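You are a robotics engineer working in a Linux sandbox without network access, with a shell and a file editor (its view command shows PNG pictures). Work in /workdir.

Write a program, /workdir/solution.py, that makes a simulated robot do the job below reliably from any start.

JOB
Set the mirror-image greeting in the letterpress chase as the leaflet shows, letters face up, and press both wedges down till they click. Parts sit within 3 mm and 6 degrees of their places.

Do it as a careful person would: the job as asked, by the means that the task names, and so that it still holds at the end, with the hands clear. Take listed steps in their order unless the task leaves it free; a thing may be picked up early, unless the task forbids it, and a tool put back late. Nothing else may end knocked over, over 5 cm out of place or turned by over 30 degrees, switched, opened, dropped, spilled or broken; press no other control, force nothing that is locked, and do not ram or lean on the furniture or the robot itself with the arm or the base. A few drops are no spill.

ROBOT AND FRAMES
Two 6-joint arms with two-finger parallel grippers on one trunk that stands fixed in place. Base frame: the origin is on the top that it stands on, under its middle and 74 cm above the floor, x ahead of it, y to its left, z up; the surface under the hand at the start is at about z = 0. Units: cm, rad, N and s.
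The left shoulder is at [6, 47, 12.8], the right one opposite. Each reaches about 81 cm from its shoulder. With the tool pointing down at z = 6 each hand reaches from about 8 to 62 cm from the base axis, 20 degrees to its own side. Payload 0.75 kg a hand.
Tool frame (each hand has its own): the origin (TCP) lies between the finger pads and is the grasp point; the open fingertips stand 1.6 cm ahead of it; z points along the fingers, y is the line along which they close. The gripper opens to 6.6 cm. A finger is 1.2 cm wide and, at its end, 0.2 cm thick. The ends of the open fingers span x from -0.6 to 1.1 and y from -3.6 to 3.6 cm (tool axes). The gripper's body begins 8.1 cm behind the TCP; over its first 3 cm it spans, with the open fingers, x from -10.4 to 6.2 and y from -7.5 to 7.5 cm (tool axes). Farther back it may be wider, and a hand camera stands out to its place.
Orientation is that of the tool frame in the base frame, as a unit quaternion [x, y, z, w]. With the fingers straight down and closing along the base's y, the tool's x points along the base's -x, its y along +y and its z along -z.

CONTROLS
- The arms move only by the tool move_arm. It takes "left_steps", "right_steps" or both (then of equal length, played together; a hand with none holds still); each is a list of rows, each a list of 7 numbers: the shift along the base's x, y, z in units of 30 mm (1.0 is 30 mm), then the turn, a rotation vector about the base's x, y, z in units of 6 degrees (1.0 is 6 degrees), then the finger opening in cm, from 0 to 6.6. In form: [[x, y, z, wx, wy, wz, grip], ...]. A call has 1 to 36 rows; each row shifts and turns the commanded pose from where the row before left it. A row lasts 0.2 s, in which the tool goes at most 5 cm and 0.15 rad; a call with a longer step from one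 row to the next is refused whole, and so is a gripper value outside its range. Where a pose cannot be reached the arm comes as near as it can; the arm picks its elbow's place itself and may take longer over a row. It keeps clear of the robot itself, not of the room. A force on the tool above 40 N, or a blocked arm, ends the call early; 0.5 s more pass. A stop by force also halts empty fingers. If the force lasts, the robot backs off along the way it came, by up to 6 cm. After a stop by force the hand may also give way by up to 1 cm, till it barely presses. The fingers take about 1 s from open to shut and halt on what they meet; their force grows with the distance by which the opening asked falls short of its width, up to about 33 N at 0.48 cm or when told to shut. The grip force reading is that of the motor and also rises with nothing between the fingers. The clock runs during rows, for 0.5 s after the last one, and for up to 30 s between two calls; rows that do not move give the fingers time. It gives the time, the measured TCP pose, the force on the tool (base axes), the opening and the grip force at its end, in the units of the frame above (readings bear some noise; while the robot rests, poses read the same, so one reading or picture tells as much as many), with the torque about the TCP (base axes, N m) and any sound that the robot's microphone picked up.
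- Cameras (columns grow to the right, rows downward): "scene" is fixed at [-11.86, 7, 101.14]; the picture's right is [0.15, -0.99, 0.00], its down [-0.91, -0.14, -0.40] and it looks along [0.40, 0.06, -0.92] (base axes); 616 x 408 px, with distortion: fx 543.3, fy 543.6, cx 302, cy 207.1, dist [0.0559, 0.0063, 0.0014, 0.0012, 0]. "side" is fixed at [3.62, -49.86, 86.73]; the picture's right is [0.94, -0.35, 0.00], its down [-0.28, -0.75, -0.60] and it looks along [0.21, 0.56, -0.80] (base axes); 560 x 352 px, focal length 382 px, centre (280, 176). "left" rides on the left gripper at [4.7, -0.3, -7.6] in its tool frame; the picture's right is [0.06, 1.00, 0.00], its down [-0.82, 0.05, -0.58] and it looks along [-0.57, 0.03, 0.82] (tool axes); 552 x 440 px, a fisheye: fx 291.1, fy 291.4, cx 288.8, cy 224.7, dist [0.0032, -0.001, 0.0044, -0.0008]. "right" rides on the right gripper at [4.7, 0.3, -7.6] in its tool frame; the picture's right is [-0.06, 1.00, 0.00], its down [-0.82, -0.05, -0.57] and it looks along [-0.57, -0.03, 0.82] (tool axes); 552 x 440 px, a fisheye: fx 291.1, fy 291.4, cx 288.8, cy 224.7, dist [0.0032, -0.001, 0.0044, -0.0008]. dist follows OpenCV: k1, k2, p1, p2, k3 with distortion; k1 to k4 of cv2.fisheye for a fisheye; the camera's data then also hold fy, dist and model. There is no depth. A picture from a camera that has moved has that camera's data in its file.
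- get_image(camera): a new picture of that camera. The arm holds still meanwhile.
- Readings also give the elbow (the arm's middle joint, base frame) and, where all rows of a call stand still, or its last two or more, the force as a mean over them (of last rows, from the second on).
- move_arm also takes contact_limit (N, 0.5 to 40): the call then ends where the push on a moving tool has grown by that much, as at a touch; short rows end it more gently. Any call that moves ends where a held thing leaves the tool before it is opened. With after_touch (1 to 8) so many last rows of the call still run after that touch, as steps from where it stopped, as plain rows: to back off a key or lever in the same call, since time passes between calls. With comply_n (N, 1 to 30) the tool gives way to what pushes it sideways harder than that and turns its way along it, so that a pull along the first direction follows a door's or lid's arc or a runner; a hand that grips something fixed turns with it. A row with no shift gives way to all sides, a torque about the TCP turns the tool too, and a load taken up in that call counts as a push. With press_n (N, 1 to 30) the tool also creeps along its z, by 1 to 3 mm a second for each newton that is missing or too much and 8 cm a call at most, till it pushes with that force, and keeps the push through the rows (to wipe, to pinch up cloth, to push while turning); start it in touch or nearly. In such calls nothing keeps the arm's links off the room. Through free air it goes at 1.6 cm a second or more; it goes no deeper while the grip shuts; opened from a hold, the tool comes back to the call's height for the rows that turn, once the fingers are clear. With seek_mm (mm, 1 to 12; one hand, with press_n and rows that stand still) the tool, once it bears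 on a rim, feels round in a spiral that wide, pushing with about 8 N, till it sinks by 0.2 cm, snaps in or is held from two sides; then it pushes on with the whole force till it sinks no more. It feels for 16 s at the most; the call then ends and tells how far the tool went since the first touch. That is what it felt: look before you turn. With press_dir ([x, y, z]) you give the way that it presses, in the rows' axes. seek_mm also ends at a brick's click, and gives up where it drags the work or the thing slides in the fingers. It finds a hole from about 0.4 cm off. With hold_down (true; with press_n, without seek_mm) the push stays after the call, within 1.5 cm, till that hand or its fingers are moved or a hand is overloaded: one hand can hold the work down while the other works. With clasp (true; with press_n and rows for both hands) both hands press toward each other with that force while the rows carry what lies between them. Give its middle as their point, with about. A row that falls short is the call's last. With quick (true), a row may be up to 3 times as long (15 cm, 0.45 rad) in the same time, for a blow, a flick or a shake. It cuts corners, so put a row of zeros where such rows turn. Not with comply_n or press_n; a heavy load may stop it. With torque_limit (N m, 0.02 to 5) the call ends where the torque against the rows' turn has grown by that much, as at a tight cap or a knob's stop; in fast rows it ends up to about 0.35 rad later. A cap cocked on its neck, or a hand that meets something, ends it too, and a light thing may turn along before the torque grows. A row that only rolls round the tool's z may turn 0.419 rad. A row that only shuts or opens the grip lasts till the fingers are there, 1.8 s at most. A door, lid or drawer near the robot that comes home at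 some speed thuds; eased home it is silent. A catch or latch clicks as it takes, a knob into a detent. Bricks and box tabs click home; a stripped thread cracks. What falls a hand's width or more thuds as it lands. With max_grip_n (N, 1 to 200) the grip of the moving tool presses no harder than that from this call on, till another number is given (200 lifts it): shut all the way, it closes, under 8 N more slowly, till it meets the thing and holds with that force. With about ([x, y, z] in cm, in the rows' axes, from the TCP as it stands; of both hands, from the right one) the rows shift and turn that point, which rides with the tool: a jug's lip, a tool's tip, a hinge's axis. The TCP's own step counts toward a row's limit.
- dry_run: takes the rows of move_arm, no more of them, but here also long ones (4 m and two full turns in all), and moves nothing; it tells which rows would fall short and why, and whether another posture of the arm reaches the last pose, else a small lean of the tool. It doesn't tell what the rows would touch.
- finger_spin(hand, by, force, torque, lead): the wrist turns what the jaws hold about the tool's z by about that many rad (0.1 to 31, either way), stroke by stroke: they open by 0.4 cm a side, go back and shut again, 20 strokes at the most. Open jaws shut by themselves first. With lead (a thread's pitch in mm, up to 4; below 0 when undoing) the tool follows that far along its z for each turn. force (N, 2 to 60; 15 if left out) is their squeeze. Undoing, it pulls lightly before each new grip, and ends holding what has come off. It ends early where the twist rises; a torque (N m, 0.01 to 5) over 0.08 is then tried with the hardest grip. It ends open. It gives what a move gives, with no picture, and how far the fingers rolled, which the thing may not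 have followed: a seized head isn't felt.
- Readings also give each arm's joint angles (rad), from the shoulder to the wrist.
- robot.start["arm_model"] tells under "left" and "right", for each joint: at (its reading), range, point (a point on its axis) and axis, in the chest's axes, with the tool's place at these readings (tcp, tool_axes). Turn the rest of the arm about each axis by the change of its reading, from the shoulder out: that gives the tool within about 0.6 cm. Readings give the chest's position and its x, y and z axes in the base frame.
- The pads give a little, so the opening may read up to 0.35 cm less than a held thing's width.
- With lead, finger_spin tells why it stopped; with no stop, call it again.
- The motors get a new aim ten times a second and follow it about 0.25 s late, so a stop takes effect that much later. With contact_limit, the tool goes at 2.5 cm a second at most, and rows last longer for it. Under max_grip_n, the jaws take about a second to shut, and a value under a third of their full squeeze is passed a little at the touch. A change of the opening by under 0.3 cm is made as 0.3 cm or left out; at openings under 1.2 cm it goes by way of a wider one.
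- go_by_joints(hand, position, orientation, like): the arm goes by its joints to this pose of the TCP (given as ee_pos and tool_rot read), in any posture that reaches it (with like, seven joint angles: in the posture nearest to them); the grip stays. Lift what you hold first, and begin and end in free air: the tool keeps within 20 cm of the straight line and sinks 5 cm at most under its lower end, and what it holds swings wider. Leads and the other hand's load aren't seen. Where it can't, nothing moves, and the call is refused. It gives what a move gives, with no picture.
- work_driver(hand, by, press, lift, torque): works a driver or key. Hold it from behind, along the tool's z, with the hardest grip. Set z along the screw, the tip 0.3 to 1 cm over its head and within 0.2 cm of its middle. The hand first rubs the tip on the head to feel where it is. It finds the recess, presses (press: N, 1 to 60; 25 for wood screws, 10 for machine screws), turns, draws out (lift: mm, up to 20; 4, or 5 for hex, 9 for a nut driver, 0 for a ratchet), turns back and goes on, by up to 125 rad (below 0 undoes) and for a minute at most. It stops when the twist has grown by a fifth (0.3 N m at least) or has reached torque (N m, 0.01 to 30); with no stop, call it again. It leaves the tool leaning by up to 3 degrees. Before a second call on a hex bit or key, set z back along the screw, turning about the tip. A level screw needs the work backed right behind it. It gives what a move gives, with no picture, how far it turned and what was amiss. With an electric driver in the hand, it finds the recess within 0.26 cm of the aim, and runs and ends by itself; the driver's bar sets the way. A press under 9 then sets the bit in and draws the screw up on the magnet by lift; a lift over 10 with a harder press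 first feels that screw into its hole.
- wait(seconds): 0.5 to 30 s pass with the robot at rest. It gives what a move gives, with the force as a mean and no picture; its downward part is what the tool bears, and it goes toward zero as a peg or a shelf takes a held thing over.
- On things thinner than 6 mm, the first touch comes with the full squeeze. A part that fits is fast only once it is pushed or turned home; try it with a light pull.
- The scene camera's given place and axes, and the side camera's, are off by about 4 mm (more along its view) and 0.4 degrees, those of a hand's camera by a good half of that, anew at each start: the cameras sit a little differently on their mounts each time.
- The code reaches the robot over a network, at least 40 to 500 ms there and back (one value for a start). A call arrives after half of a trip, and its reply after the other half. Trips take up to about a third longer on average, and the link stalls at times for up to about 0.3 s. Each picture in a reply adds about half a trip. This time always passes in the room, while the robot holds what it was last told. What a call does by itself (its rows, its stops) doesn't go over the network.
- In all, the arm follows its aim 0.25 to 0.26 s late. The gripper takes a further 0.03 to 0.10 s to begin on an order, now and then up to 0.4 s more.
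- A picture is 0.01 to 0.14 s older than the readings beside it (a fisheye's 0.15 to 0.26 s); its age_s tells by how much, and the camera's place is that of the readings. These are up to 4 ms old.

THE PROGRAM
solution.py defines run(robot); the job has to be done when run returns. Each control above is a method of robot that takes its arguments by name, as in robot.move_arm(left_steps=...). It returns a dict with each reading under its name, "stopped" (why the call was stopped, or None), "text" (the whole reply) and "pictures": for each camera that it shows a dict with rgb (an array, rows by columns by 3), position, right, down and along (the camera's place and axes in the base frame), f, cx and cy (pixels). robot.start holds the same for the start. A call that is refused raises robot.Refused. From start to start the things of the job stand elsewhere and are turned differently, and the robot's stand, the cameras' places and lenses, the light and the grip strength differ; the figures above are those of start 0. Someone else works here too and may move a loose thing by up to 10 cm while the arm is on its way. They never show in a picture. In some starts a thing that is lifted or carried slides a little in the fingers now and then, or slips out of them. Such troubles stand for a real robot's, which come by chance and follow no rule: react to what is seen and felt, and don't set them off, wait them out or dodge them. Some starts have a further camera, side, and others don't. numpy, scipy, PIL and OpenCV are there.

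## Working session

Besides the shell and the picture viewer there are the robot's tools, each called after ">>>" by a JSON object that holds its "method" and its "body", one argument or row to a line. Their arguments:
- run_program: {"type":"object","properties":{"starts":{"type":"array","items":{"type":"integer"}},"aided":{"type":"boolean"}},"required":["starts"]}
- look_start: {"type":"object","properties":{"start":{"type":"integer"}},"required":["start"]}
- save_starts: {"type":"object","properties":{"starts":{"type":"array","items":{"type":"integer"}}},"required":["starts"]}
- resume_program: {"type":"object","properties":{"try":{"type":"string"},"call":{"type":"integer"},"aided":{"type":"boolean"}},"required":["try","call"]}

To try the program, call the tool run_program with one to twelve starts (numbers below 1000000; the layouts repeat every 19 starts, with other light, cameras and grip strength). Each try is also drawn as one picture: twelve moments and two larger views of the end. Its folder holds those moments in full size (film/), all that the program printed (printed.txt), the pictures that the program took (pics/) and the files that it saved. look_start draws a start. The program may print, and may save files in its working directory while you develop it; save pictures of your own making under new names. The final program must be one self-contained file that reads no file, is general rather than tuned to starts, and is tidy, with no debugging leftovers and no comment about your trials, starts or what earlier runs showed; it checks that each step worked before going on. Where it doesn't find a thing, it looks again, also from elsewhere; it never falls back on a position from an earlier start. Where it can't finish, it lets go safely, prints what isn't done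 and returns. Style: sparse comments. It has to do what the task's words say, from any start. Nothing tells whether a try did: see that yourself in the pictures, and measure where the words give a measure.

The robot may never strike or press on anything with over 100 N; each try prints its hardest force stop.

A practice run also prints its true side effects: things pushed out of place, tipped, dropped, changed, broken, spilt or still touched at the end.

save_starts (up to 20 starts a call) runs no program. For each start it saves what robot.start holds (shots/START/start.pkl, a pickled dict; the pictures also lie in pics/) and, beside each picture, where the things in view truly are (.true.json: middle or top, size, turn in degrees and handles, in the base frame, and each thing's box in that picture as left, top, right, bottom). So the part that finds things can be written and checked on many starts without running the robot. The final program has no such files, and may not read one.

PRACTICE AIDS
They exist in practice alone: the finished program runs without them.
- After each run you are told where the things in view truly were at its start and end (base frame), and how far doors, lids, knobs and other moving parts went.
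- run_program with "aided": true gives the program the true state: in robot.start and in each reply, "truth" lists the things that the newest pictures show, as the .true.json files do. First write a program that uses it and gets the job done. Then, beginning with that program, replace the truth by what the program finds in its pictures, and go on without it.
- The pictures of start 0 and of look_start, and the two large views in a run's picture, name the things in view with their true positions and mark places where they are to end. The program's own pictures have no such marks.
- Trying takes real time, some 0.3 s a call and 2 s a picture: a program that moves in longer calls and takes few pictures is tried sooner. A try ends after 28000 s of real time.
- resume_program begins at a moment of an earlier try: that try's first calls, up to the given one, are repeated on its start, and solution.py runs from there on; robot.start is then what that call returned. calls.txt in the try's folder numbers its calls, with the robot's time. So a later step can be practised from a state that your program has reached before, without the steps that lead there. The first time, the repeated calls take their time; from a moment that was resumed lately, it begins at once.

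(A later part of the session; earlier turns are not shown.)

```bash
cd /workdir && head -c 29000 src/see.py
```

```text
LINES = (("K", "N", "A", "H", "T"), ("heart", "U", "O", "Y", "flower"))
EITHER_WAY_UP = ("H", "O", "flower")
BLOCK_DEPTH, BLOCK_BODY, BLOCK_FACE = 3.0, 2.1, 2.3
BARS = {"first long bar": 12.2, "second long bar": 12.2, "short bar": 9.2}
BAR_SIDE = 1.6
WEDGES = {"long wedge": 5.4, "short wedge": 4.2}
WEDGE_WIDTH, WEDGE_HEIGHT = 2.4, 2.1

# The chase's x runs along the lines and its y towards the first line, as in the leaflet's view from above.
OUTER, INNER, RIM, BED = (9.6, 7.3), (8.21, 5.91), 2.0, 0.8
LUGS = (((-5.59, -5.91), (-4.83, -4.84)), ((0.75, -5.91), (1.51, -4.84)),
        ((7.14, -1.73), (8.21, -0.97)), ((7.14, 3.42), (8.21, 4.17)))
LUG_TOP = 1.9

# One finger in the tool frame, with the gripper shut: the blade, and the knuckle behind it.
BLADE = np.array([[0.95, 0, 1.57], [-0.07, 0, 1.54], [-2.46, 0.66, -5], [1.77, 1.75, -2.5],
                  [0.95, 0.02, 1.57], [2.25, 0.65, -5], [2.25, 2.8, -5], [-2.46, 2.8, -5]])
KNUCKLE = ((-2.7, 0.7, -8.5), (2.8, 14, -4.4))

TABLE, STEEL, IRON, FINGER, WOOD, BROWN, ORANGE, INK = range(8)
WARM = 0.34
X, Y, Z = np.eye(3)
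DEG = np.pi / 180


# ---------------------------------------------------------------- geometry

def rot(w):
    return cv2.Rodrigues(np.asarray(w, float))[0]


def rotvec(R):
    return Rotation.from_matrix(R[:3, :3]).as_rotvec()


def pose(p=(0, 0, 0), w=(0, 0, 0)):
    T = np.eye(4)
    T[:3, :3], T[:3, 3] = rot(w), p
    return T


def from_axes(p, R):
    u, _, vt = np.linalg.svd(np.asarray(R, float))
    T = pose(p)
    T[:3, :3] = u @ vt
    return T


def inv(T):
    return np.linalg.inv(T)


def apply(T, points):
    return np.asarray(points, float) @ T[:3, :3].T + T[:3, 3]


def yaw_of(T):
    return np.arctan2(T[1, 0], T[0, 0])


def wrap(angle, period=2 * np.pi):
    return (angle + period / 2) % period - period / 2


def norm(v):
    return np.linalg.norm(v, axis=-1)


def unit(v):
    return v / np.maximum(norm(v), 1e-12)[..., None]


def soft(x):
    return 1 / (1 + np.exp(-np.clip(x, -20, 20)))


def span(half, step):
    n = int(half / step + 1e-6)
    return np.arange(-n, n + 1) * step


def grid(*axes):
    return np.stack(np.meshgrid(*axes, indexing="ij"), -1).reshape(-1, len(axes)).astype(float)


def box(lo, hi):
    return np.array(list(itertools.product(*zip(lo, hi))), float)


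def box_edges(corners):
    return [(corners[a], corners[b]) for a in range(8) for b in range(a) if a ^ b in (1, 2, 4)]


def along(segments, step):
    """Evenly spaced points on the segments, with their tangents."""
    points, tangents = [np.zeros((0, 3))], [np.zeros((0, 3))]
    for a, b in segments:
        n = max(1, round(norm(b - a) / step))
        points.append(a + (np.arange(n)[:, None] + 0.5) / n * (b - a))
        tangents.append(np.tile(unit(b - a), (n, 1)))
    return np.concatenate(points), np.concatenate(tangents)


def loop(corners):
    return list(zip(corners, np.roll(corners, -1, axis=0)))


def rectangle(x, y, z):
    return loop(np.array([[x, y, z], [-x, y, z], [-x, -y, z], [x, -y, z]], float))


def solid(corners, material):
    planes = ConvexHull(corners).equations
    planes = planes[np.unique(planes.round(4) + 0.0, axis=0, return_index=True)[1]]
    middle = corners.mean(0)
    return planes, material, middle, norm(corners - middle).max()


def outlines(name):
    return [np.array([p.split(",") for p in ring.split()], float) / 100 for ring in GLYPHS[name][1].split("/")]


def wood_at(name, points):
    """Share of bare wood round each point of a block's face."""
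    face = np.ones((400, 400), np.float32)
    cv2.fillPoly(face, [np.round(ring * 100 + 200).astype(np.int32) for ring in outlines(name)], 0)
    return sample(cv2.GaussianBlur(face, (0, 0), 6), points[:, :2] * 100 + 200)


# ---------------------------------------------------------------- the filter and the things in it

class Filter:
    """Joint covariance of the small errors, six each, of all frames."""

    def __init__(self):
        self.frames, self.P = [], np.zeros((0, 0))

    def add(self, frame):
        self.frames.append(frame)
        self.P = np.pad(self.P, (0, 6))
        return slice(len(self.P) - 6, len(self.P))

    def nudge(self, step):
        for frame in self.frames:
            frame.nudge(step[frame.slot])

    def save(self):
        return [dict(vars(frame)) for frame in self.frames]

    def restore(self, saved):
        for frame, state in zip(self.frames, saved):
            vars(frame).update(state)


class Frame:
    def __init__(self, flt, parent=None, T=np.eye(4), sd=0):
        self.filter, self.slot = flt, flt.add(self)
        self.reset(parent, T, sd)

    def reset(self, parent, T, sd):
        self.parent, self.T = parent, T.copy()
        self.loosen(sd, keep=0)

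    def loosen(self, sd, keep=1.0):
        P = self.filter.P
        P[self.slot] *= keep
        P[:, self.slot] *= keep
        P[self.slot, self.slot] += np.diag(np.ones(6) * np.square(sd))

    def nudge(self, step):
        T = pose(self.T[:3, 3] + step[:3])
        T[:3, :3] = rot(step[3:]) @ self.T[:3, :3]
        self.T = T

    def world(self):
        return self.parent.world() @ self.T if self.parent else self.T

    def own_twist(self):
        R = self.parent.world()[:3, :3] if self.parent else np.eye(3)
        return np.block([[R, np.cross(self.world()[:3, 3], R.T).T], [np.zeros((3, 3)), R]])

    def twist(self):
        """How the frame moves in the world for each entry of the filter's state."""
        M = self.parent.twist() if self.parent else np.zeros((6, len(self.filter.P)))
        M[:, self.slot] = self.own_twist()
        return M


def level(shift, turn):
    """Spread of something that lies flat."""
    return np.array([shift, shift, 0, 0, 0, turn * DEG])


class Body(Frame):
    def __init__(self, flt, name, solids, edges, step=0.35):
        super().__init__(flt)
        self.name, self.solids, self.known = name, solids, False
        self.points, self.tangents = along(edges, step)
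        self.relief = np.zeros(len(self.points), bool)

    def distance(self, points):
        """How far the points lie outside the body's footprint."""
        return (np.abs(apply(inv(self.world()), points)[..., :2]) - self.size[:2] / 2).max(-1)

    def clearance(self, points):
        local = apply(inv(self.world()), points)
        return np.min([(local @ planes[:, :3].T + planes[:, 3]).max(-1) for planes, *_ in self.solids], axis=0)


class Chase(Body):
    size = np.array([*OUTER, RIM / 2]) * 2

    def __init__(self, flt):
        (a, b), (x, y) = OUTER, INNER
        lugs = [box((*lo, BED), (*hi, LUG_TOP)) for lo, hi in LUGS]
        walls = [box((-a, y, 0), (a, b, RIM)), box((-a, -b, 0), (a, -y, RIM)),
                 box((-a, -y, 0), (-x, y, RIM)), box((x, -y, 0), (a, y, RIM))]
        solids = [solid(v, IRON) for v in walls + lugs] + [solid(box((-x, -y, 0), (x, y, BED)), STEEL)]
        shapes = [box((-a, -b, 0.08), (a, b, RIM)), box((-x, -y, BED - 0.03), (x, y, RIM))] + lugs
        super().__init__(flt, "chase", solids, [e for v in shapes for e in box_edges(v)], 0.45)
        rings = [(rectangle(a - 0.7, b - 0.7, RIM), IRON), (rectangle(x - 1.8, y - 1.8, BED), STEEL),
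                 (rectangle(a + 1.2, b + 1.2, 0), TABLE)]
        rings = [(along(edges, 1.8)[0], material) for edges, material in rings]
        self.skin = np.concatenate([p for p, _ in rings])
        self.coat = np.concatenate([np.full(len(p), m) for p, m in rings])
        self.probes = self.skin, self.coat


class Part(Body):
    """Origin in the middle of the underside; x along a bar or wedge, y up the letter."""

    def __init__(self, flt, name):
        if name in GLYPHS:
            self.size, self.material = np.array([GLYPHS[name][0], BLOCK_DEPTH, BLOCK_BODY]), WOOD
        elif name in BARS:
            self.size, self.material = np.array([BARS[name], BAR_SIDE, BAR_SIDE]), BROWN
        else:
            self.size, self.material = np.array([WEDGES[name], WEDGE_WIDTH, WEDGE_HEIGHT]), ORANGE
        self.period = np.pi if name in EITHER_WAY_UP or name not in GLYPHS else 2 * np.pi
        x, y, z = self.size * [0.5, 0.5, 1]
        corners = box((-x, -y, 0.23), (x, y, z))
        if self.material == ORANGE:
            corners[::2, :2] -= np.sign(corners[::2, :2]) * 0.09
        super().__init__(flt, name, [solid(corners, self.material)], box_edges(corners))
        self.corners, self.missed = corners, 0
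        rim = along(rectangle(x - 0.2, y - 0.2, z - 0.3), 2.2)[0]
        self.probes = rim, np.full(len(rim), INK)
        if self.material == WOOD:
            rings = [np.c_[ring, np.full(len(ring), BLOCK_FACE)] for ring in outlines(name)]
            points, tangents = along([e for ring in rings for e in loop(ring) if norm(e[1] - e[0]) > 0.28], 0.3)
            self.relief = np.r_[self.relief, np.ones(len(points), bool)]
            self.points, self.tangents = np.r_[self.points, points], np.r_[self.tangents, tangents]
            self.skin = grid(span(x - 0.05, 0.18), span(y - 0.05, 0.18), [BLOCK_FACE - 0.08])
            self.wood = wood_at(name, self.skin)
        else:
            top, foot = (along(rectangle(x - d, y - d, h), 0.5)[0] for d, h in ((0.15, z), (0.3, 0.35)))
            self.skin = np.r_[top, foot]
            self.coat = np.r_[np.full(len(top), self.material), np.full(len(foot), INK)]


class Fingers(Body):
    def __init__(self, flt, tool):
        super().__init__(flt, "fingers", [], [])
        self.parent, self.known = tool, True
        self.probes = np.zeros((0, 3)), np.zeros(0, int)

    def open_to(self, width, measure):
        sides = [(v + [0, width / 2, 0]) * [1, s, 1] for s in (1, -1) for v in (BLADE, box(*KNUCKLE))]
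        self.solids = [solid(v, FINGER) for v in sides]
        edges = [(v[a], v[a] + share * (v[b] - v[a])) for v in sides[::2]
                 for a, b, share in ((0, 1, 1), (1, 2, 0.6), (0, 3, 0.7))]
        self.points, self.tangents = along(edges if measure else [], 0.2)
        self.relief = np.zeros(len(self.points), bool)


# ---------------------------------------------------------------- pictures

def sample(image, uv):
    flat = uv.reshape(-1, 2).astype(np.float32)
    padded = np.pad(flat, ((0, 1000 - len(flat) % 1000), (0, 0))).reshape(-1, 1000, 2)
    out = cv2.remap(image, padded, None, cv2.INTER_LINEAR, borderMode=cv2.BORDER_REPLICATE)
    return out.reshape((-1,) + image.shape[2:])[:len(flat)].reshape(uv.shape[:-1] + image.shape[2:])


def camera_pose(picture):
    return from_axes(picture["position"], np.array([picture["right"], picture["down"], picture["along"]]).T)


def tones(colour):
    """Brightness, warmth (red against blue) and redness (red against green), with the table as white."""
    r, g, b = np.moveaxis(np.maximum(colour, 0) + 0.03, -1, 0)
    return colour.mean(-1), np.log(r / b), np.log(r / g)


def woodiness(colour):
    return colour[..., 1] - 0.6 * colour[..., 2]


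class View:
    def __init__(self, picture):
        self.T = camera_pose(picture)
        self.fisheye = picture.get("model") == "fisheye"
        self.focal = np.array([picture["f"], picture.get("fy", picture["f"])])
        self.centre = np.array([picture["cx"], picture["cy"]])
        self.k = np.asarray(picture.get("dist", np.zeros(5)), float)
        rgb = np.asarray(picture["rgb"], np.float32)[..., :3]
        self.height, self.width = rgb.shape[:2]
        pixels = cv2.GaussianBlur(rgb, (0, 0), 2)[::4, ::4].reshape(-1, 3) + 1
        pixels = pixels[pixels.mean(1) > 0.5 * np.percentile(pixels.mean(1), 75)]
        warmth = np.log(pixels[:, 0] / pixels[:, 2])
        self.image = rgb / np.median(pixels[warmth < np.percentile(warmth, 8) + 0.07], axis=0)
        smooth = cv2.GaussianBlur(self.image, (0, 0), 0.8)
        self.light, self.warmth, red = tones(smooth)
        self.wood, self.hue = woodiness(smooth), red - 0.47 * self.warmth
        warm = soft((self.warmth - WARM + 0.07 * soft((0.33 - self.light) / 0.05)) / 0.035)
        reddish = soft(self.hue / 0.015)
        orange = soft((red - 0.56) / 0.025)
        blue = soft((0.09 - self.warmth) / 0.015) * soft((self.light - 0.4) / 0.04)
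        dark = soft((0.72 - self.light) / 0.06)
        self.looks = {TABLE: blue, STEEL: (1 - blue) * (1 - dark * (1 - warm)), IRON: (1 - blue) * (1 - warm) * dark,
                      BROWN: warm * reddish * (1 - orange), ORANGE: warm * orange, INK: warm}

    @property
    def eye(self):
        return self.T[:3, 3]

    def lens(self, v):
        k = self.k
        if self.fisheye:
            r = np.hypot(v[..., 0], v[..., 1]) + 1e-9
            a = np.arctan2(r, v[..., 2])
            s = a * a
            return v[..., :2] * (a * (1 + s * (k[0] + s * (k[1] + s * (k[2] + s * k[3])))) / r)[..., None]
        x, y = (v[..., i] / np.maximum(v[..., 2], 1e-3) for i in (0, 1))
        s = np.minimum(x * x + y * y, 2.0)
        gain = 1 + s * (k[0] + s * (k[1] + s * k[4]))
        return np.stack([x * gain + 2 * k[2] * x * y + k[3] * (s + 2 * x * x),
                         y * gain + 2 * k[3] * x * y + k[2] * (s + 2 * y * y)], -1)

    def project(self, points):
        return self.lens((points - self.eye) @ self.T[:3, :3]) * self.focal + self.centre

    def motion(self, points):
        """How the points' pixels move with a twist of the world."""
        D = np.stack([(self.project(points + 1e-3 * d) - self.project(points)) * 1e3 for d in (X, Y, Z)], -1)
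        return np.concatenate([D, np.cross(points[:, None], D)], -1)

    def rays(self, uv):
        want = (uv - self.centre) / self.focal
        m = want
        for _ in range(3):
            a = norm(m)[..., None] + 1e-9
            v = np.concatenate([m / a * np.sin(a), np.cos(a)] if self.fisheye else [m, np.ones_like(a)], -1)
            m = m + want - self.lens(v)
        return unit(v) @ self.T[:3, :3].T

    def inside(self, uv, margin=4):
        ok = (uv > margin).all(-1) & (uv < [self.width - 1 - margin, self.height - 1 - margin]).all(-1)
        return ok & (norm(uv - self.centre) < self.focal[0] - margin) if self.fisheye else ok

    def ground(self, uv, z):
        d = self.rays(uv)
        return self.eye + d * ((z - self.eye[2]) / np.minimum(d[..., 2], -0.05))[..., None]

    def cast(self, bodies, rays):
        """Distance, face number and material of the first thing that each ray meets."""
        depth = np.where(rays[:, 2] < -0.02, -self.eye[2] / np.minimum(rays[:, 2], -0.02), 1e3)
        face, material = np.zeros((2, len(rays)), int)
        count = 0
        for body in bodies:
            T = body.world()
            eye = (self.eye - T[:3, 3]) @ T[:3, :3]
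            for planes, stuff, middle, radius in body.solids:
                count += 1
                to = T[:3, :3] @ (middle - eye)
                clear = to @ to - radius ** 2
                i = np.flatnonzero(rays @ to > np.sqrt(clear)) if clear > 0 else np.arange(len(rays))
                slope = rays[i] @ (T[:3, :3] @ planes[:, :3].T) + 1e-12
                t = -(planes[:, :3] @ eye + planes[:, 3]) / slope
                entry = np.where(slope < 0, t, -1e9)
                near = entry.max(1)
                hit = (near > 0) & (near < np.where(slope > 0, t, 1e9).min(1)) & (near < depth[i])
                depth[i[hit]], material[i[hit]] = near[hit], stuff
                face[i[hit]] = count * 32 + entry.argmax(1)[hit]
        return depth, face, material

    def render(self, bodies):
        uv = grid(np.arange(0, self.height, 2), np.arange(0, self.width, 2))[:, ::-1] + 0.5
        depth, _, material = self.cast(bodies, self.rays(uv))
        depth[~self.inside(uv)], material[~self.inside(uv)] = 0, FINGER
        shape = ((self.height + 1) // 2, (self.width + 1) // 2)
        return [cv2.resize(m.reshape(shape).astype(np.float32), (self.width, self.height),
                           interpolation=cv2.INTER_NEAREST) for m in (depth, material)]

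    def edges(self, bodies):
        """The points of the bodies' edges that should show, and the materials on their two sides."""
        owner = np.concatenate([np.full(len(b.points), i) for i, b in enumerate(bodies)])
        relief = np.concatenate([b.relief for b in bodies])
        local = np.concatenate([b.points for b in bodies])
        poses = np.array([b.world() for b in bodies])[owner]
        tangent = np.einsum("nij,nj->ni", poses[:, :3, :3], np.concatenate([b.tangents for b in bodies]))
        outward = np.cross(tangent, poses[:, :3, 2])
        facing = (outward * (self.eye - poses[:, :3, 3])).sum(1) > 0
        local[relief & facing, 2] = BLOCK_BODY
        world = np.einsum("nij,nj->ni", poses[:, :3, :3], local) + poses[:, :3, 3]
        uv, distance = self.project(world), norm(world - self.eye)
        step = self.project(world + 0.01 * tangent) - uv
        normal = unit(step[:, ::-1] * [-1, 1])
        normal[relief & (((self.project(world + 0.01 * outward) - uv) * normal).sum(1) < 0)] *= -1
        steep = (unit(self.eye - world) * poses[:, :3, 2]).sum(1)
        ok = self.inside(uv) & (norm(step) > 0.055) & (~relief | (distance < 27) & (steep > 0.55))
        ok[ok] = self.cast(bodies, unit(world[ok] - self.eye))[0] > distance[ok] - 0.08
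        e = {k: v[ok] for k, v in dict(owner=owner, local=local, uv=uv, normal=normal, relief=relief).items()}
        probes = e["uv"][:, None] + np.array([-4, -2.5, -0.4, 0.4, 2.5, 4])[:, None] * e["normal"][:, None]
        _, face, stuff = (a.reshape(-1, 6) for a in self.cast(bodies, self.rays(probes.reshape(-1, 2))))
        e["a"], e["b"] = np.where(e["relief"], INK, stuff[:, 2]), np.where(e["relief"], WOOD, stuff[:, 3])
        e["clean"] = (face[:, 1] == face[:, 2]) & (face[:, 3] == face[:, 4]) | e["relief"]
        plain = (face[:, 2] != face[:, 3]) & (stuff[:, 1] == stuff[:, 2]) & (stuff[:, 3] == stuff[:, 4])
        finger = np.array([isinstance(b, Fingers) for b in bodies])[e["owner"]]
        ok = np.where(e["relief"], (stuff[:, 2:4] == WOOD).all(1), plain) & (finger | (stuff != FINGER).all(1))
        ok &= ~finger | (np.minimum(e["a"], e["b"]) < IRON)
        e["bold"] = (e["a"] != e["b"]) & ~e["relief"]
        return {k: v[ok] for k, v in e.items()}

    def match(self, e, reach):
        """For each edge point, the best fitting edge within reach pixels and how good it is."""
        s = span(reach + 3, 0.5)
        uv = e["uv"][:, None] + s[:, None] * e["normal"][:, None]
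        side = (e["normal"][:, ::-1] * [-1, 1])[:, None]
        colour = sum(sample(self.image, uv + k * side) for k in range(-2, 3)) / 5
        colour = ndimage.gaussian_filter1d(colour, 1.2, axis=1, mode="nearest")
        change = colour[:, 6:-4] - colour[:, 4:-6]
        slope = np.hypot(norm(change), 1.7 * (change[..., 0] - change[..., 2]))
        light, warmth, red = tones(colour)
        low, high = np.minimum(e["a"], e["b"])[:, None], np.maximum(e["a"], e["b"])[:, None]
        rising = (e["a"] < e["b"])[:, None]

        def sides(tone):
            before, after = tone[:, 2:-10], tone[:, 10:-2]
            return np.where(rising, before, after), np.where(rising, after, before)

        warmer, lighter, redder, woodier = (np.subtract(*sides(t)[::-1]) for t in
                                            (warmth, np.log(light + 0.04), red - 0.47 * warmth, woodiness(colour)))
        # The bed mirrors what stands on it, so close by it need not look grey.
        mirrored = (high >= WOOD) * (reach <= 3) * np.select([low == STEEL, high == ORANGE], [2, 0.35])
        fit = 1.0
        for stuff, tone in zip((low, high), sides(warmth)):
            fit = fit * soft(np.where(stuff >= WOOD, tone - WARM + 0.14, WARM + 0.08 + mirrored - tone) / 0.04)
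        contrast = np.select([low == high, (low == WOOD) & (high == BROWN), mirrored > 1, high >= WOOD, low + high == TABLE + IRON],
                             [9, redder / 0.04, np.maximum(warmer / 0.1, lighter / 0.3), warmer / 0.1, warmer / 0.05],
                             0.375 - lighter / 0.24)
        fit = np.where(e["relief"][:, None], soft((-woodier - 0.04) / 0.015), fit * soft(4 * (contrast - 1)))
        peak = (slope[:, 1:-1] >= slope[:, :-2]) & (slope[:, 1:-1] > slope[:, 2:])
        good = peak * fit * np.minimum(slope[:, 1:-1] / (0.04 + 0.06 * light[:, 6:-6]), 1)
        j = (good * np.sqrt(slope[:, 1:-1]) * np.exp(-(s[6:-6] / reach) ** 2)).argmax(1)
        i = np.arange(len(j))
        lo, mid, hi = slope[i, j], slope[i, j + 1], slope[i, j + 2]
        offset = s[6:-6][j] + peak[i, j] * 0.25 * (lo - hi) / np.minimum(lo - 2 * mid + hi, -1e-6)
        return offset, good[i, j]

    def rate(self, body, poses, depth):
        """How well the body's colours or letter match at each pose, leaving out what is hidden."""
        scores = []
        for chunk in np.array_split(poses, 1 + len(poses) * len(body.skin) // 300000):
            points = (body.skin @ chunk[:, :3, :3].transpose(0, 2, 1) + chunk[:, None, :3, 3]).astype(np.float32)
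            uv = self.project(points)
            seen = self.inside(uv) & (sample(depth, uv) > norm(points - self.eye) - 0.5)
            count = np.maximum(seen.sum(1), 1)
            if body.name in GLYPHS:
                a, b = ((m - (m * seen).sum(1, keepdims=True) / count[:, None]) * seen
                        for m in (sample(self.wood, uv), body.wood[None]))
                warm = (sample(self.looks[INK], uv) * seen) @ body.wood / np.maximum(seen @ body.wood, 1)
                score = (a * b).sum(1) / (norm(a) * norm(b) + 1e-6) + np.minimum(warm - 0.85, 0)
            else:
                score = sum((sample(self.looks[m], uv[:, body.coat == m]) * seen[:, body.coat == m]).sum(1)
                            for m in set(body.coat)) / count
            scores.append(score * np.minimum(seen.mean(1) / 0.6, 1) ** 0.5)
        return np.concatenate(scores)

    def search(self, body, start, steps, depth):
        """Score and pose of the best among the poses start * step."""
        poses = start @ steps
        scores = self.rate(body, poses, depth)
        best = (scores - 1e-3 * norm(norm(steps - np.eye(4)))).argmax()
        return scores[best], poses[best]

    def blobs(self, material):
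        """Outlines of the warm patches that lie clear on the table or the chase and that nothing explains."""
        warm = cv2.morphologyEx(np.uint8(self.looks[INK] > 0.5), cv2.MORPH_CLOSE, disc(2))
        taken = cv2.dilate(np.uint8(material >= FINGER), disc(2))
        plain = (self.looks[TABLE] > 0.3) | (material > TABLE)
        for outline in cv2.findContours(warm, cv2.RETR_EXTERNAL, cv2.CHAIN_APPROX_NONE)[0]:
            if cv2.contourArea(outline) < 0.0004 * self.focal[0] ** 2:
                continue
            mask = cv2.fillConvexPoly(np.zeros_like(warm), cv2.convexHull(outline), 1)
            ring = cv2.dilate(mask, disc(8)) > cv2.dilate(mask, disc(4))
            if plain[ring].mean() > 0.55 and taken[mask > 0].mean() < 0.5:
                yield outline[:, 0].astype(float), mask > 0, not taken[outline[:, 0, 1], outline[:, 0, 0]].any()

    def overlay(self, part, outline, z, tilt=np.eye(4)):
        """The pose, lying at height z, at which the part's silhouette best covers an outline; and how well."""
        def shadow(T):
            corners = apply(T, part.corners)
            return hull(self.eye + (corners - self.eye) * (self.eye[2] / (self.eye[2] - corners[:, 2:])))

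        patch = hull(self.ground(outline, 0))
        middle = centroid(patch)
        best = 0, None
        for turns in (span(90, 10) * DEG, span(6, 2) * DEG):
            start = best[1] if best[0] else pose((*middle, z)) @ tilt
            for turn in turns:
                T = pose(w=Z * turn) @ start
                T[:3, 3] = start[:3, 3]
                for _ in range(2):
                    T[:2, 3] += (middle - centroid(shadow(T))) * (1 - (z + 1) / self.eye[2])
                both = cv2.intersectConvexConvex(shadow(T), patch)[0]
                share = both / (cv2.contourArea(shadow(T)) + cv2.contourArea(patch) - both)
                best = max(best, (share, T), key=first)
        return best


def first(pair):
    return pair[0]


def disc(radius):
    return cv2.getStructuringElement(cv2.MORPH_ELLIPSE, (2 * radius + 1, 2 * radius + 1))


def hull(points):
    return cv2.convexHull(points[:, :2].astype(np.float32))[:, 0]


def centroid(polygon):
    m = cv2.moments(polygon)
    return np.array([m["m10"], m["m01"]]) / m["m00"] if m["m00"] else polygon.mean(0)


def poses_of(steps):
    """Poses from rows of a shift and a rotation vector."""
    poses = np.tile(np.eye(4), (len(steps), 1, 1))
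    poses[:, :3, :3], poses[:, :3, 3] = Rotation.from_rotvec(steps[:, 3:]).as_matrix(), steps[:, :3]
    return poses


def flat_steps(half, step, turns):
    return poses_of(grid(span(half, step), span(half, step), [0], [0], [0], turns))


def align(view, camera, bodies):
    """The step of the filter's state that best lays the bodies on their colours, if it is a long one."""
    P = camera.filter.P
    free = (view.render([b for b in bodies if isinstance(b, Fingers)])[1] != FINGER).astype(np.float32)
    points = [apply(b.world(), b.probes[0]) for b in bodies]
    J = np.concatenate([view.motion(p) @ (b.twist() - camera.twist()) for b, p in zip(bodies, points)])
    uv, coat = view.project(np.concatenate(points)), np.concatenate([b.probes[1] for b in bodies])
    ok = view.inside(uv, -20) & (norm(np.concatenate(points) - view.eye) < 45)
    if ok.sum() < 4:
        return []
    J, uv, coat = J[ok].reshape(-1, len(P)), uv[ok], coat[ok]
    power, modes = (a[..., -3:] for a in np.linalg.eigh(J @ P @ J.T))
    steps = P @ J.T @ modes / np.sqrt(power + 1e-9)
    amounts = grid(*(span(3, max(0.2, 3.5 / np.sqrt(p / len(uv) + 1e-9))) for p in power))
    moved = uv + (amounts @ (J @ steps).T).reshape(len(amounts), -1, 2).astype(np.float32)
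    score = sum(sample(cv2.GaussianBlur((view.looks[m] - 0.5) * free, (0, 0), 2.5), moved[:, coat == m]).sum(1)
                for m in set(coat))
    best = (score - 0.3 * (amounts ** 2).sum(1)).argmax()
    return [steps @ amounts[best]] if norm(moved[best] - uv).mean() > 4 else []


def fit(view, camera, bodies, guess, muted=(), reaches=(8, 5, 3, 2)):
    """Iterated Kalman update. Gives the new covariance and each body's points expected and share found."""
    flt = camera.filter
    total = np.zeros(len(flt.P)) + guess
    flt.nudge(total)
    keep = np.array([b not in muted for b in bodies])
    for reach in reaches:
        view.T = camera.world()
        e = view.edges(bodies)
        offset, good = view.match(e, reach)
        target = e["uv"] + offset[:, None] * e["normal"]
        usable = e["bold"] if reach > 3 else e["clean"]
        use = keep[e["owner"]] & (good > 0.3) & (usable | e["relief"] & (reach < 6))
        for _ in range(3):
            view.T = camera.world()
            poses = np.array([b.world() for b in bodies])[e["owner"]]
            points = np.einsum("nij,nj->ni", poses[:, :3, :3], e["local"]) + poses[:, :3, 3]
            miss = ((view.project(points) - target) * e["normal"]).sum(1)
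            rows = np.einsum("ni,nij->nj", e["normal"], view.motion(points))
            weight = use * good / (1 + (miss / max(0.8, reach / 2.5)) ** 2) ** 2 / max(1.5, reach / 2) ** 2
            H, g, own = np.zeros_like(flt.P), np.zeros(len(flt.P)), camera.twist()
            for i in np.unique(e["owner"][use]):
                m, M = e["owner"] == i, bodies[i].twist() - own
                H += M.T @ (rows[m].T * weight[m] @ rows[m]) @ M
                g += M.T @ (rows[m].T @ (weight * miss)[m])
            P = np.linalg.solve(np.eye(len(g)) + flt.P @ H, flt.P)
            step = P @ (H @ total - g) - total
            flt.nudge(step)
            total += step
    view.T = camera.world()
    telling = e["bold"] | e["relief"]
    found = (good > 0.3) & (np.abs(miss) < 1.3)
    report = {}
    for i, body in enumerate(bodies):
        m = telling & (e["owner"] == i)
        report[body] = (m.sum(), found[m].mean() if m.any() else 0.0)
    view.e, view.miss, view.good = e, miss, good  #DEV
    return (P + P.T) / 2, report
```

```bash
cd /workdir && cat snap.py d2.py seg.sh tools_mont.py; ls runs | tail -30; python sumlog.py 011 | cut -c1-700
```

```text
import pickle,glob,re,numpy as np
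import solution as S
from solution import *
from solution import _state,_restore,_abbr
from devtools import truth_poses,truth_of
class Fake:
    Refused=Exception
    def __init__(s,d): s.start=pickle.load(open(d+'/start.pkl','rb')); s.pic=None
    def get_image(s,camera): return {'pictures':{camera:s.pic}}
_jobs={}
def load(f,which='before'):
    d=f.rsplit('/',1)[0]
    if d not in _jobs: _jobs.clear(); _jobs[d]=Job(Fake(d))
    j=_jobs[d]; s=pickle.load(open(f,'rb')); _restore(j,s[which]); j.robot.pic=s['picture']
    arm=j.arms[s['side']=='right']
    return j,arm,s
def viewof(j,arm,s):
    v=View(s['picture']); v.T=arm.camera.world(); arm.fingers.open_to(arm.width, arm.held is None and arm.width>1); return v
# one-step benchmark: share and error by kind of body and situation
from snap import *
import sys,collections
from multiprocessing import Pool
def kind(b): return 'ch' if b.name=='chase' else 'L' if b.name in GLYPHS else 'B' if b.name in BARS else 'W'
def one(f):
    j,arm,s=load(f); tt=truth_poses(s['truth'])
    by={b.name:b for b in (j.chase,*j.parts.values())}
    World.look.__wrapped__(j,arm,*[by[n] for n in s['wanted']])
    out=[]; c=truth_of(j.chase,tt)
    for b,(n,sh) in j.report.items():
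        if b is arm.fingers or n<10: continue
        t=truth_of(b,tt)
        if t is None or c is None and b.parent is not None: continue
        over=j.chase.distance(b.world()[:3,3])<0
        where='held+' if b is arm.held and over else 'held' if b is arm.held else 'in' if b.parent is j.chase else 'table'
        e=[0,0,0]
        if over and b is not j.chase: e=(inv(j.chase.T)@b.world()-inv(c[1])@t[1])[:3,3]
        out.append((f,b.name,kind(b),where,b.name in s['wanted'],n,sh,j.seen(b),*e))
    return out
if __name__=='__main__':
    fs=[]
    for d in sorted(glob.glob('runs/%s_*'%sys.argv[1])):
        lim={'010_start2':400,'010_start3':410}.get(d[5:],9999)
        fs+=[f for f in sorted(glob.glob(d+'/s0*.pkl')) if int(f[-8:-4])<=lim][::int(sys.argv[2])]
    with Pool(2) as p: R=sum(p.map(one,fs,chunksize=40),[])
    pickle.dump(R,open('tmp/d2.pkl','wb'))
    G=collections.defaultdict(list)
    for r in R: G[r[2],r[3]].append(r)
    for k,v in sorted(G.items()):
        a=np.array([r[5:] for r in v],float); w=np.array([r[4] for r in v]); e=np.abs(a[:,3:])
        print('%-2s %-6s n%4d pts%4.0f share p10 %.2f p50 %.2f seen %.2f wanted-seen %.2f (%d) |e|p50 %s p95 %s'%(*k,len(v),np.median(a[:,0]),*np.percentile(a[:,1],[10,50]),a[:,2].mean(),a[w,2].mean() if w.any() else -1,w.sum(),np.percentile(e,50,axis=0),np.percentile(e,95,axis=0)))
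#!/bin/bash
awk -v a=$2 -v b=$3 '{if (match($0,/#[0-9]+/)) n=substr($0,RSTART+1,RLENGTH-1)+0} n>=a && n<=b' runs/$1/log.txt | sed 's/tip-in-part/tip/; s/ F(.*)$//; s/ w[0-9.]*$//' | cut -c1-${4:-175}
import cv2, numpy as np, sys, glob
def mont(ims, cols, scale=1.0):
    ims=[cv2.resize(i,None,fx=scale,fy=scale,interpolation=cv2.INTER_CUBIC if scale>1 else cv2.INTER_AREA) for i in ims]
    h=max(i.shape[0] for i in ims); w=max(i.shape[1] for i in ims)
    rows=(len(ims)+cols-1)//cols
    out=np.zeros((rows*h,cols*w,3),np.uint8)
    for k,i in enumerate(ims):
        if i.ndim==2: i=np.dstack([i]*3)
        out[(k//cols)*h:(k//cols)*h+i.shape[0],(k%cols)*w:(k%cols)*w+i.shape[1]]=i
    return out
if __name__=='__main__':
    ims=[]
    for a in sys.argv[1:]:
        if not a.isdigit(): run=a; continue
        ims.append(cv2.imread('runs/%s/v%04d.jpg'%(run,int(a)))[:430])
    cv2.imwrite('tmp/a.png',mont(ims,2,.85))
005_start9
006_start0
006_start4
006_start9
007_start0
007_start9
008_start0
008_start9
009_start0
009_start12
009_start17
009_start4
010_start1
010_start2
010_start3
010_start5
010_start7
010_start9
011_start10
011_start11
011_start13
011_start14
011_start15
011_start16
011_start18
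011_start19
011_start21
011_start22
011_start6
011_start8
011_start10 OVERVIEW@2 | K@38 pl i | N@62 pl i | A@85 pl i | H@110 pl i | T@134 pr i | b1@157 pr i | he@184 sh pl i | U@216 pl PUT_DOWN@227 pl i | O@256 pl i | Y@282 pl i | fl@305 pl i | b2@329 pr i | b3@354 sh pl i | w1@389 pr i | w2@411 pr i ABANDON@474 PUT_DOWN@474 sh pr i sh | PRESS SNAP | PRESS SNAP ?
011_start11 OVERVIEW@2 OVERVIEW@36 OVERVIEW@43 OVERVIEW@87 OVERVIEW@99 BAD K est(-22.65 -29.21 -0.80) y-72.3 t0.0 true(-22.77 -29.00 -0.80) y-73 t0 BAD N est(-13.19 -14.36 -0.80) y96.5 t0.0 true(-13.28 -14.22 -0.80) y96 t0 BAD A est(-25.00 -15.79 -0.80) y-69.6 t0.0 true(-24.99 -15.66 -0.80) y-70 t0 BAD H est(-39.21 0.70 -0.80) y58.1 t0.0 true(-39.11 1.04 -0.80) y57 t0 BAD T est(-35.66 -2.21 -0.80) y170.1 t0.0 true(-35.61 -1.97 -0.80) y170 t0 BAD he est(-1.72 -20.58 -0.80) y-77.1 t0.0 true(-1.79 -20.52 -0.80) y-77 t0 BAD U est(-24.09 -4.71 -0.80) y61.9 t0.0 true(-24.07 -4.51 -0.80) y61 t0 BAD O est(-12.96 -22.39 -0.80) y37.0 t0.0 true(-13.09 -22.24 -0.80) y37 t0 BAD Y est(-17.11 -14.80 -0.80)
011_start13 OVERVIEW@2 | K@40 pl i | N@65 pl i | A@87 pl i | H@108 pr u120 i u122 u124 u126 u128 ABANDON@128 PUT_DOWN@128 u130 pr i | T@158 pl i | b1@184 pr i | he@207 sh pl i | U@245 [dry] pl i ABANDON@259 PUT_DOWN@259 pl i | O@290 pl u300 i u302 u304 | Y@315 pl i | fl@336 pl i | b2@358 sh sh sh sh sh sh pr i | b3@451 sh [dry] pl i | w1@489 sh u492 CONFIRM@492 ? sh u497 CONFIRM@497 ? sh u502 CONFIRM@502 ? pr i | w2@534 sh pr i ABANDON@613 PUT_DOWN@613 pr i | PRESS SNAP | PRESS SNAP ?
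011_start14 OVERVIEW@2 | K@31 pl i | N@54 pl i | A@75 pl i | H@96 pl i | T@118 pl i | b1@141 pr i | he@164 sh pl i | U@200 pl i | O@226 pr i | Y@252 pl i | fl@278 pl i | b2@300 sh sh pr i | b3@347 sh pr i | w1@383 sh u385 CONFIRM@385 ? sh pr i ABANDON@461 PUT_DOWN@461 pr i ABANDON@537 PUT_DOWN@537 pr i ABANDON@608 PUT_DOWN@608 pr i ABANDON@681 PUT_DOWN@681 sh pr i | w2@727 pl PUT_DOWN@738 pr i | PRESS SNAP | PRESS SNAP ?
011_start15 OVERVIEW@2 | K@31 pl i | N@54 pl i | A@77 [dry] pl PUT_DOWN@89 pl i | H@120 pl i | T@144 pr PUT_DOWN@155 pr i | b1@186 pr i | he@211 sh pl i | U@247 pl i | O@268 pl i | Y@290 pl i | fl@314 pl i | b2@336 sh sh pr i | b3@379 pr i | w1@401 sh pr i ABANDON@475 PUT_DOWN@475 pr i ABANDON@549 PUT_DOWN@549 pr i ABANDON@625 PUT_DOWN@625 sh u636 CONFIRM@636 ? sh pr PUT_DOWN@662 pl i | w2@694 sh pr i | PRESS SNAP | PRESS SNAP ?
011_start16 OVERVIEW@2 OVERVIEW@29 OVERVIEW@32 | K@37 pl i | N@59 pl i | A@83 pl i | H@104 pl i | T@129 pl i | b1@151 pr i | he@180 sh pl i | U@215 sh pl u230 CONFIRM@230 ? u232 ? pl i | O@258 sh pl i | Y@291 pl i | fl@313 pl i | b2@335 pr i | b3@361 sh pr i | w1@398 sh pl i | w2@432 pr i ABANDON@495 PUT_DOWN@495 sh u507 CONFIRM@507 ? sh sh u524 CONFIRM@524 ? sh sh pr i | PRESS SNAP | PRESS SNAP ? BAD b3 est(0.06 -0.28 -0.00) y0.1 t0.0 true(0.11 -0.26 0.00) y1 t0
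011_start18 OVERVIEW@2 | K@32 pr i | N@54 [dry] pl i | A@80 pl i | H@102 [dry] [dry] pl PUT_DOWN@116 pl i | T@146 pl i | b1@168 pr i | he@191 sh pl i | U@224 pl i | O@247 pl i | Y@269 pl i | fl@292 pl i | b2@316 pr i | b3@339 pr i | w1@362 sh u364 CONFIRM@364 ? sh pr i ABANDON@438 PUT_DOWN@438 pr i ABANDON@511 PUT_DOWN@511 sh sh pr i | w2@570 pr i | PRESS SNAP | PRESS SNAP ?
011_start19 OVERVIEW@2 | K@36 pl i | N@59 pl i | A@83 pl PUT_DOWN@93 pr u113 i | H@125 pl i | T@148 [dry] pl PUT_DOWN@161 pr i | b1@194 pr i | he@219 sh pl i | U@256 pl i | O@282 pl i | Y@303 pl i | fl@329 sh pr i | b2@367 sh pr i | b3@401 sh u412 CONFIRM@412 ? pr i | w1@435 sh u437 CONFIRM@437 ? sh pr i | w2@480 pr i | PRESS SNAP | PRESS SNAP ?
011_start21 OVERVIEW@2 OVERVIEW@30 OVERVIEW@35 | K@48 pl i | N@69 pl i | A@91 pl i | H@112 pl i | T@135 pl i | b1@157 pr i | he@183 sh pl i | U@216 pl i | O@238 pl i u257 | Y@261 sh pl i | fl@299 pl i | b2@323 sh sh sh sh sh sh pr [400 stopped in row 4 (right hand): the force on the tool passed its limit at 40 N (the reading] pr i | b3@427 sh pr i | w1@462 sh pr i | w2@498 sh pr i | PRESS SNAP | PRESS SNAP ?
011_start22 OVERVIEW@2 | K@33 pl i | N@57 pr i | A@80 pl i | H@103 pl i | T@124 pl i | b1@147 pr i | he@170 sh pl i | U@205 pl i | O@226 pr i | Y@250 pl i | fl@273 pl i | b2@294 pr i | b3@320 sh pr i | w1@355 [dry] pr u361 CONFIRM@361 ? pr i | w2@387 pr i ABANDON@451 PUT_DOWN@451 sh sh pr i | PRESS SNAP | PRESS SNAP ?
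011_start6 OVERVIEW@2 | K@34 pl u46 i u48 u50 u52 u54 ABANDON@54 PUT_DOWN@54 u56 pl u72 i u74 u76 u78 u80 ABANDON@80 PUT_DOWN@80 u82 pr i | N@115 pl u126 i u128 u130 u132 u134 ABANDON@134 PUT_DOWN@134 u136 pl u152 i u154 u156 u158 u160 ABANDON@160 PUT_DOWN@160 u162 pr i | A@191 pl u202 i u204 u206 u208 u210 ABANDON@210 PUT_DOWN@210 u212 pl u228 i u230 u232 u234 u236 ABANDON@236 PUT_DOWN@236 u238 pr i | H@270 pl u282 i u284 u286 u288 u290 ABANDON@290 PUT_DOWN@290 u292 pl u308 i u310 u312 u314 u316 ABANDON@316 PUT_DOWN@316 u318 pl u334 i u336 u338 u340 u342 ABANDON@342 PUT_DOWN@342 u344 pl u360 i u362 u364 u366 u368 ABANDON@368 PUT_DOWN@368 u370 pl u386 i u388 u390 u392 u394 ABANDON@394 PUT_DO
011_start8 OVERVIEW@2 | K@35 pl i | N@57 pl i | A@78 pl i | H@99 pl i | T@122 pl i | b1@143 pr [153 stopped in row 6 (right hand): the held thing left the tool; the commanded pose is now the] LOSE@154 ? pr i | he@179 sh pl u203 i | U@214 pl i | O@236 pr i | Y@260 pl i | fl@284 pl i | b2@306 pr i | b3@329 sh pr i | w1@366 pr i | w2@390 pr i ABANDON@453 PUT_DOWN@453 sh sh pr i | PRESS SNAP | PRESS SNAP ?
```

```bash
cd /workdir && for s in "14 300 400" ; do set -- $s; ./seg.sh 011_start$1 $2 $3 170 | grep -v "grip " | cut -c1-200; done
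```

```text
  #300 look l ch:113/0.94 fl:47/0.98 w2:13/0.62 fl est(0.25 -0.22 0.00) y-2.9 t0.0 true(0.26 -0.16 0.00) y-3 t0
#300 t407 SET b2
#300 t407 SHOVE fl along
#300 t407 PARK left
  #301 go l (31.0 40.0 19.0) miss(-0.02 -0.32 0.74) (-0.2 -1.1 0.1)
  #302 go r (30.5 -4.4 5.2) miss(0.19 -0.23 -0.63) (-0.6 0.3 0.3)
  #303 look r ch:112/0.66 fl:33/0.94 fl est(0.26 -0.24 0.00) y-2.9 t0.0 true(0.26 -0.16 0.00) y-3 t0
  #304 go r (30.5 -4.3 3.7) miss(0.05 0.03 0.04) (-0.1 -0.1 0.1)
  #305 go r (30.5 -4.3 2.2) miss(-0.01 -0.04 -0.07) (-0.2 0.2 -0.1)
  #306 go r (30.5 -3.4 2.2) miss(0.21 0.19 -0.07) (-0.4 0.0 -0.1)
  #307 go r (30.5 -3.4 2.2) miss(0.20 0.19 -0.07) (-0.4 0.0 -0.1)
  #308 go r (30.5 -3.4 2.2) miss(0.19 0.20 -0.06) (-0.4 0.0 -0.1)
  #309 go r (30.5 -3.9 2.2) miss(0.03 0.07 -0.41) (-0.5 0.1 -0.1)
  #310 go r (30.5 -3.9 6.2) miss(-0.03 -0.03 -0.41) (-0.1 -0.0 -0.0)
  #312 look r ch:179/0.78 fl:53/0.96 fl est(-0.02 -0.23 0.00) y-1.0 t0.0 true(0.06 -0.16 0.00) y0 t0
#312 t426 SET b2
#312 t426 SHOVE he up
#312 t426 PARK right
  #313 go r (23.0 -33.0 25.0) miss(0.25 -0.07 0.78) (0.8 -0.7 -0.2)
  #314 go l (27.9 7.5 5.2) miss(0.08 -0.12 -0.70) (0.6 0.4 -0.1)
  #315 look l ch:109/0.84 he:35/0.83 he est(-0.00 -0.28 0.00) y0.1 t0.0 true(0.04 -0.29 0.00) y0 t0
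  #316 go l (27.9 7.5 3.7) miss(0.12 0.08 -0.12) (0.3 0.0 -0.0)
  #317 go l (27.9 7.5 2.2) miss(-0.01 0.03 -0.03) (0.2 0.0 -0.3)
  #318 go l (28.9 7.5 2.2) miss(-0.02 -0.26 -0.05) (-0.0 0.2 -0.5)
  #319 go l (28.9 7.5 2.2) miss(0.02 -0.25 -0.03) (0.1 0.3 -0.5)
  #320 go l (28.9 7.5 2.2) miss(0.05 -0.23 -0.04) (-0.0 0.2 -0.5)
  #321 go l (28.4 7.5 2.2) miss(-0.15 0.13 -0.18) (0.1 0.2 -0.0)
  #322 go l (28.4 7.5 6.2) miss(-0.24 0.17 -0.25) (0.0 0.1 0.1)
  #324 look l ch:235/0.95 he:42/0.88 he est(0.07 -0.02 0.00) y0.2 t0.0 true(0.15 0.01 0.00) y0 t0
#324 t444 SET b2
  plans [(1.6, 'r', 'in'), (1.8, 'r', 'in'), (1.8, 'r', 'in')]
#324 t444 PARK left
  #325 go l (31.0 40.0 19.0) miss(-0.04 -0.04 0.53) (-0.1 -1.0 0.1)
#327 t447 PICK right b2 (0.2 0.0 2.5)lean8 yaw-0
  #328 go r (44.5 -22.1 6.2) miss(-0.33 -0.13 -0.46) (-0.4 0.3 0.3)
  #329 look r b2:73/1.00 tip(0.18 0.31 5.71) lean7.5
  #330 go r (44.5 -22.1 2.6) miss(-0.15 0.11 -0.04) (-0.3 0.5 0.0)
  #331 look r b2:73/1.00 b3:46/0.59 tip(0.14 0.02 2.57) lean7.5
  #332 go r (44.5 -22.1 0.9) miss(-0.05 0.09 -0.02) (-0.0 0.0 -0.1)
  #334 go r (44.6 -22.0 6.2) miss(-0.18 -0.03 -0.15) (0.4 -0.0 0.2)
  #335 look r b2:48/1.00 tip(0.08 0.01 0.88) lean7.9
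#335 t457 INSERT right b2 (-2.1 -2.5 0.8)
  #336 go r (27.1 2.3 6.2) miss(-0.18 -0.29 -0.06) (-0.1 -0.1 -0.1)
  #337 look r ch:69/0.72 b2:60/1.00 w2:27/0.59 b2 est(0.24 -1.61 4.43) y-0.0 t0.5 true(0.34 -1.58 4.50) y0 t1 tip(0.03 0.01 0.89) lean8.1
  #338 go r (27.1 2.2 4.4) miss(0.21 0.33 0.01) (-0.2 -0.2 -0.2)
  #339 go r (27.1 2.2 4.4) miss(0.11 0.09 0.01) (0.1 0.2 -0.2)
  #340 look r ch:66/0.71 b2:60/0.98 w2:22/0.50 b2 est(0.55 -1.24 2.70) y-0.2 t0.1 true(0.65 -1.19 2.80) y0 t0 tip(0.02 0.01 0.89) lean8.1
  #341 go r (27.1 2.2 1.8) miss(0.17 -0.05 0.00) (-0.1 0.1 -0.2)
  #342 go r (27.0 2.8 1.8) miss(-0.02 -0.06 0.04) (0.2 0.0 0.1)
  #343 look r ch:55/0.71 Y:37/0.65 b2:58/0.97 b2 est(-0.07 -1.40 0.18) y0.1 t0.3 true(0.04 -1.37 0.20) y0 t0 tip(0.03 0.01 0.87) lean8.1
#343 t466 RELEASE right
  #346 go r (27.0 2.9 6.2) miss(0.01 -0.08 -0.42) (0.0 0.1 0.5)
  #347 look r ch:81/0.75 b2:67/1.00 w2:21/0.43 b2 est(0.06 -1.42 0.00) y0.4 t0.0 true(0.14 -1.38 0.00) y1 t0
#347 t470 SET b3
#347 t470 SHOVE b1 along
  #348 go r (33.0 -4.3 5.2) miss(-0.17 0.23 0.17) (0.5 -0.4 0.2)
  #349 look r ch:71/0.75 b1:50/0.88 b1 est(0.24 -0.03 -0.00) y-0.0 t0.0 true(0.25 0.02 0.00) y0 t0
  #350 go r (33.0 -4.3 3.7) miss(-0.01 -0.12 0.32) (0.2 -0.0 -0.5)
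  #351 go r (33.0 -4.3 3.7) miss(-0.16 0.02 0.12) (0.1 -0.2 -0.0)
  #352 go r (33.0 -4.3 1.7) miss(0.01 -0.04 -0.04) (0.1 0.2 0.4)
  #353 go r (33.0 -3.4 1.7) miss(0.27 -0.04 0.12) (-0.5 0.3 -0.3)
  #354 go r (33.0 -3.4 1.7) miss(0.27 -0.04 0.11) (-0.5 0.2 -0.5)
  #355 go r (33.0 -3.4 1.7) miss(0.27 -0.04 0.10) (-0.3 0.1 -0.4)
  #356 go r (33.0 -3.9 1.7) miss(0.05 -0.08 -0.23) (-0.4 0.3 0.2)
  #357 go r (33.0 -3.9 6.2) miss(0.00 -0.00 -0.03) (-0.2 0.1 -0.3)
  #359 look r ch:110/0.89 b1:48/0.98 b1 est(0.12 -0.02 0.00) y0.2 t0.0 true(0.05 0.03 0.00) y0 t0
#359 t488 SET b3
  plans [(0.5, 'r', 'in'), (0.6, 'r', 'in'), (0.7, 'r', 'in')]
#361 t488 PICK right b3 (-0.4 0.0 2.5)lean0 yaw180
  #363 go r (45.6 -13.0 6.2) miss(-0.21 0.21 0.14) (-0.0 -0.5 0.0)
  #364 look r ch:41/0.32 b3:62/1.00 tip(0.07 0.10 6.31) lean0.6
  #365 go r (45.6 -13.1 2.6) miss(0.21 -0.15 0.06) (-0.4 -0.0 0.0)
  #366 look r ch:24/0.29 b3:62/1.00 tip(-0.27 -0.30 2.65) lean0.3
  #367 go r (45.6 -13.1 0.9) miss(-0.09 0.14 0.24) (-0.1 -0.3 0.0)
  #368 go r (45.6 -13.1 0.9) miss(0.10 -0.11 -0.10) (-0.3 0.2 0.0)
  #370 go r (45.5 -13.2 6.2) miss(-0.06 0.05 -0.32) (-0.2 0.3 -0.0)
  #371 look r b3:49/1.00 tip(-0.21 -0.00 0.67) lean0.4
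#371 t506 INSERT right b3 (4.8 1.3 0.8)
  #372 go r (32.0 -5.2 6.2) miss(-0.09 -0.18 0.22) (0.9 0.4 -0.0)
  #373 look r ch:91/0.56 b3:48/1.00 b3 est(1.06 -0.60 4.88) y-0.0 t0.9 true(1.12 -0.51 4.80) y0 t1 tip(-0.21 -0.00 0.68) lean0.6
  #374 go r (32.0 -5.2 4.2) miss(0.14 -0.10 -0.03) (0.0 0.1 -0.3)
  #375 look r ch:53/0.55 b3:48/1.00 b3 est(1.27 -0.52 2.65) y-0.2 t0.1 true(1.33 -0.42 2.60) y0 t1 tip(-0.21 -0.00 0.68) lean0.6
  #376 go r (32.0 -5.2 4.2) miss(-0.02 0.04 -0.01) (-0.2 0.1 0.3)
  #377 go r (32.0 -5.2 1.6) miss(0.06 0.04 0.07) (-0.2 0.1 0.1)
  #378 go r (32.6 -5.2 1.6) miss(0.04 -0.12 -0.05) (-0.2 -0.1 -0.1)
  #379 look r ch:44/0.41 b3:49/1.00 b3 est(1.17 -0.04 0.07) y-0.2 t0.2 true(1.23 -0.01 0.10) y0 t1 tip(-0.21 -0.00 0.65) lean0.4
#379 t520 RELEASE right
  #382 go r (32.4 -5.2 6.2) miss(0.04 -0.03 -0.33) (-0.1 0.2 0.0)
  #383 look r ch:87/0.69 b3:62/1.00 b3 est(1.12 -0.04 0.00) y-0.1 t0.0 true(1.13 -0.01 0.00) y0 t0
#383 t524 SET
#383 t524 SHOVE b3 along
  #384 go r (32.3 -6.8 5.2) miss(0.21 0.17 -0.05) (-0.0 0.1 -0.1)
  #385 look r ch:44/0.50 b3:42/0.81 b3 est(1.13 -0.04 0.00) y-0.0 t0.0 true(1.13 -0.01 0.00) y0 t0 UNSEEN
#385 t526 CONFIRM b3
#385 t526 INSPECT (32.2 -5.2 0.8) b3
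  #386 go r (32.5 -7.0 6.2) miss(-0.14 0.05 0.01) (0.1 -0.0 -0.0)
  #387 go r (32.2 -5.2 9.0) miss(-0.22 -0.24 0.09) (0.3 -0.2 0.2)
  #388 look r ch:159/0.70 H:21/0.33 b3:67/1.00 fi:57/0.00 b3 est(1.11 -0.05 0.00) y-0.1 t0.0 true(1.13 -0.01 0.00) y0 t0
#388 t529 SET
#388 t529 SHOVE b3 along
  #389 go r (32.3 -6.7 5.2) miss(0.24 0.10 -0.11) (-0.6 0.3 -0.4)
  #390 look r ch:44/0.57 b3:42/0.83 b3 est(1.12 -0.05 0.00) y-0.1 t0.0 true(1.13 -0.01 0.00) y0 t0
  #391 go r (32.3 -6.7 3.7) miss(-0.02 0.02 0.08) (0.1 -0.2 -0.1)
  #392 go r (32.3 -6.7 1.7) miss(-0.06 0.05 0.06) (0.1 -0.1 0.0)
  #393 go r (32.2 -5.0 1.7) miss(0.16 0.12 0.17) (-0.2 0.1 0.1)
  #394 go r (32.2 -5.0 1.7) miss(0.17 0.13 0.16) (-0.1 -0.0 0.1)
  #395 go r (32.2 -5.0 1.7) miss(0.17 0.13 0.16) (-0.1 -0.0 0.1)
  #396 go r (32.2 -5.5 1.7) miss(-0.08 -0.05 -0.19) (-0.1 0.2 0.1)
  #397 go r (32.2 -5.5 6.2) miss(0.01 -0.11 -0.08) (-0.2 0.3 0.2)
  #399 look r ch:124/0.73 b3:60/0.78 b3 est(0.08 -0.06 0.00) y-0.1 t0.0 true(0.03 0.01 0.00) y0 t0
#399 t544 SET
  plans [(0.4, 'r', 'in'), (0.5, 'r', 'in'), (1.1, 'r', 'in')]
```

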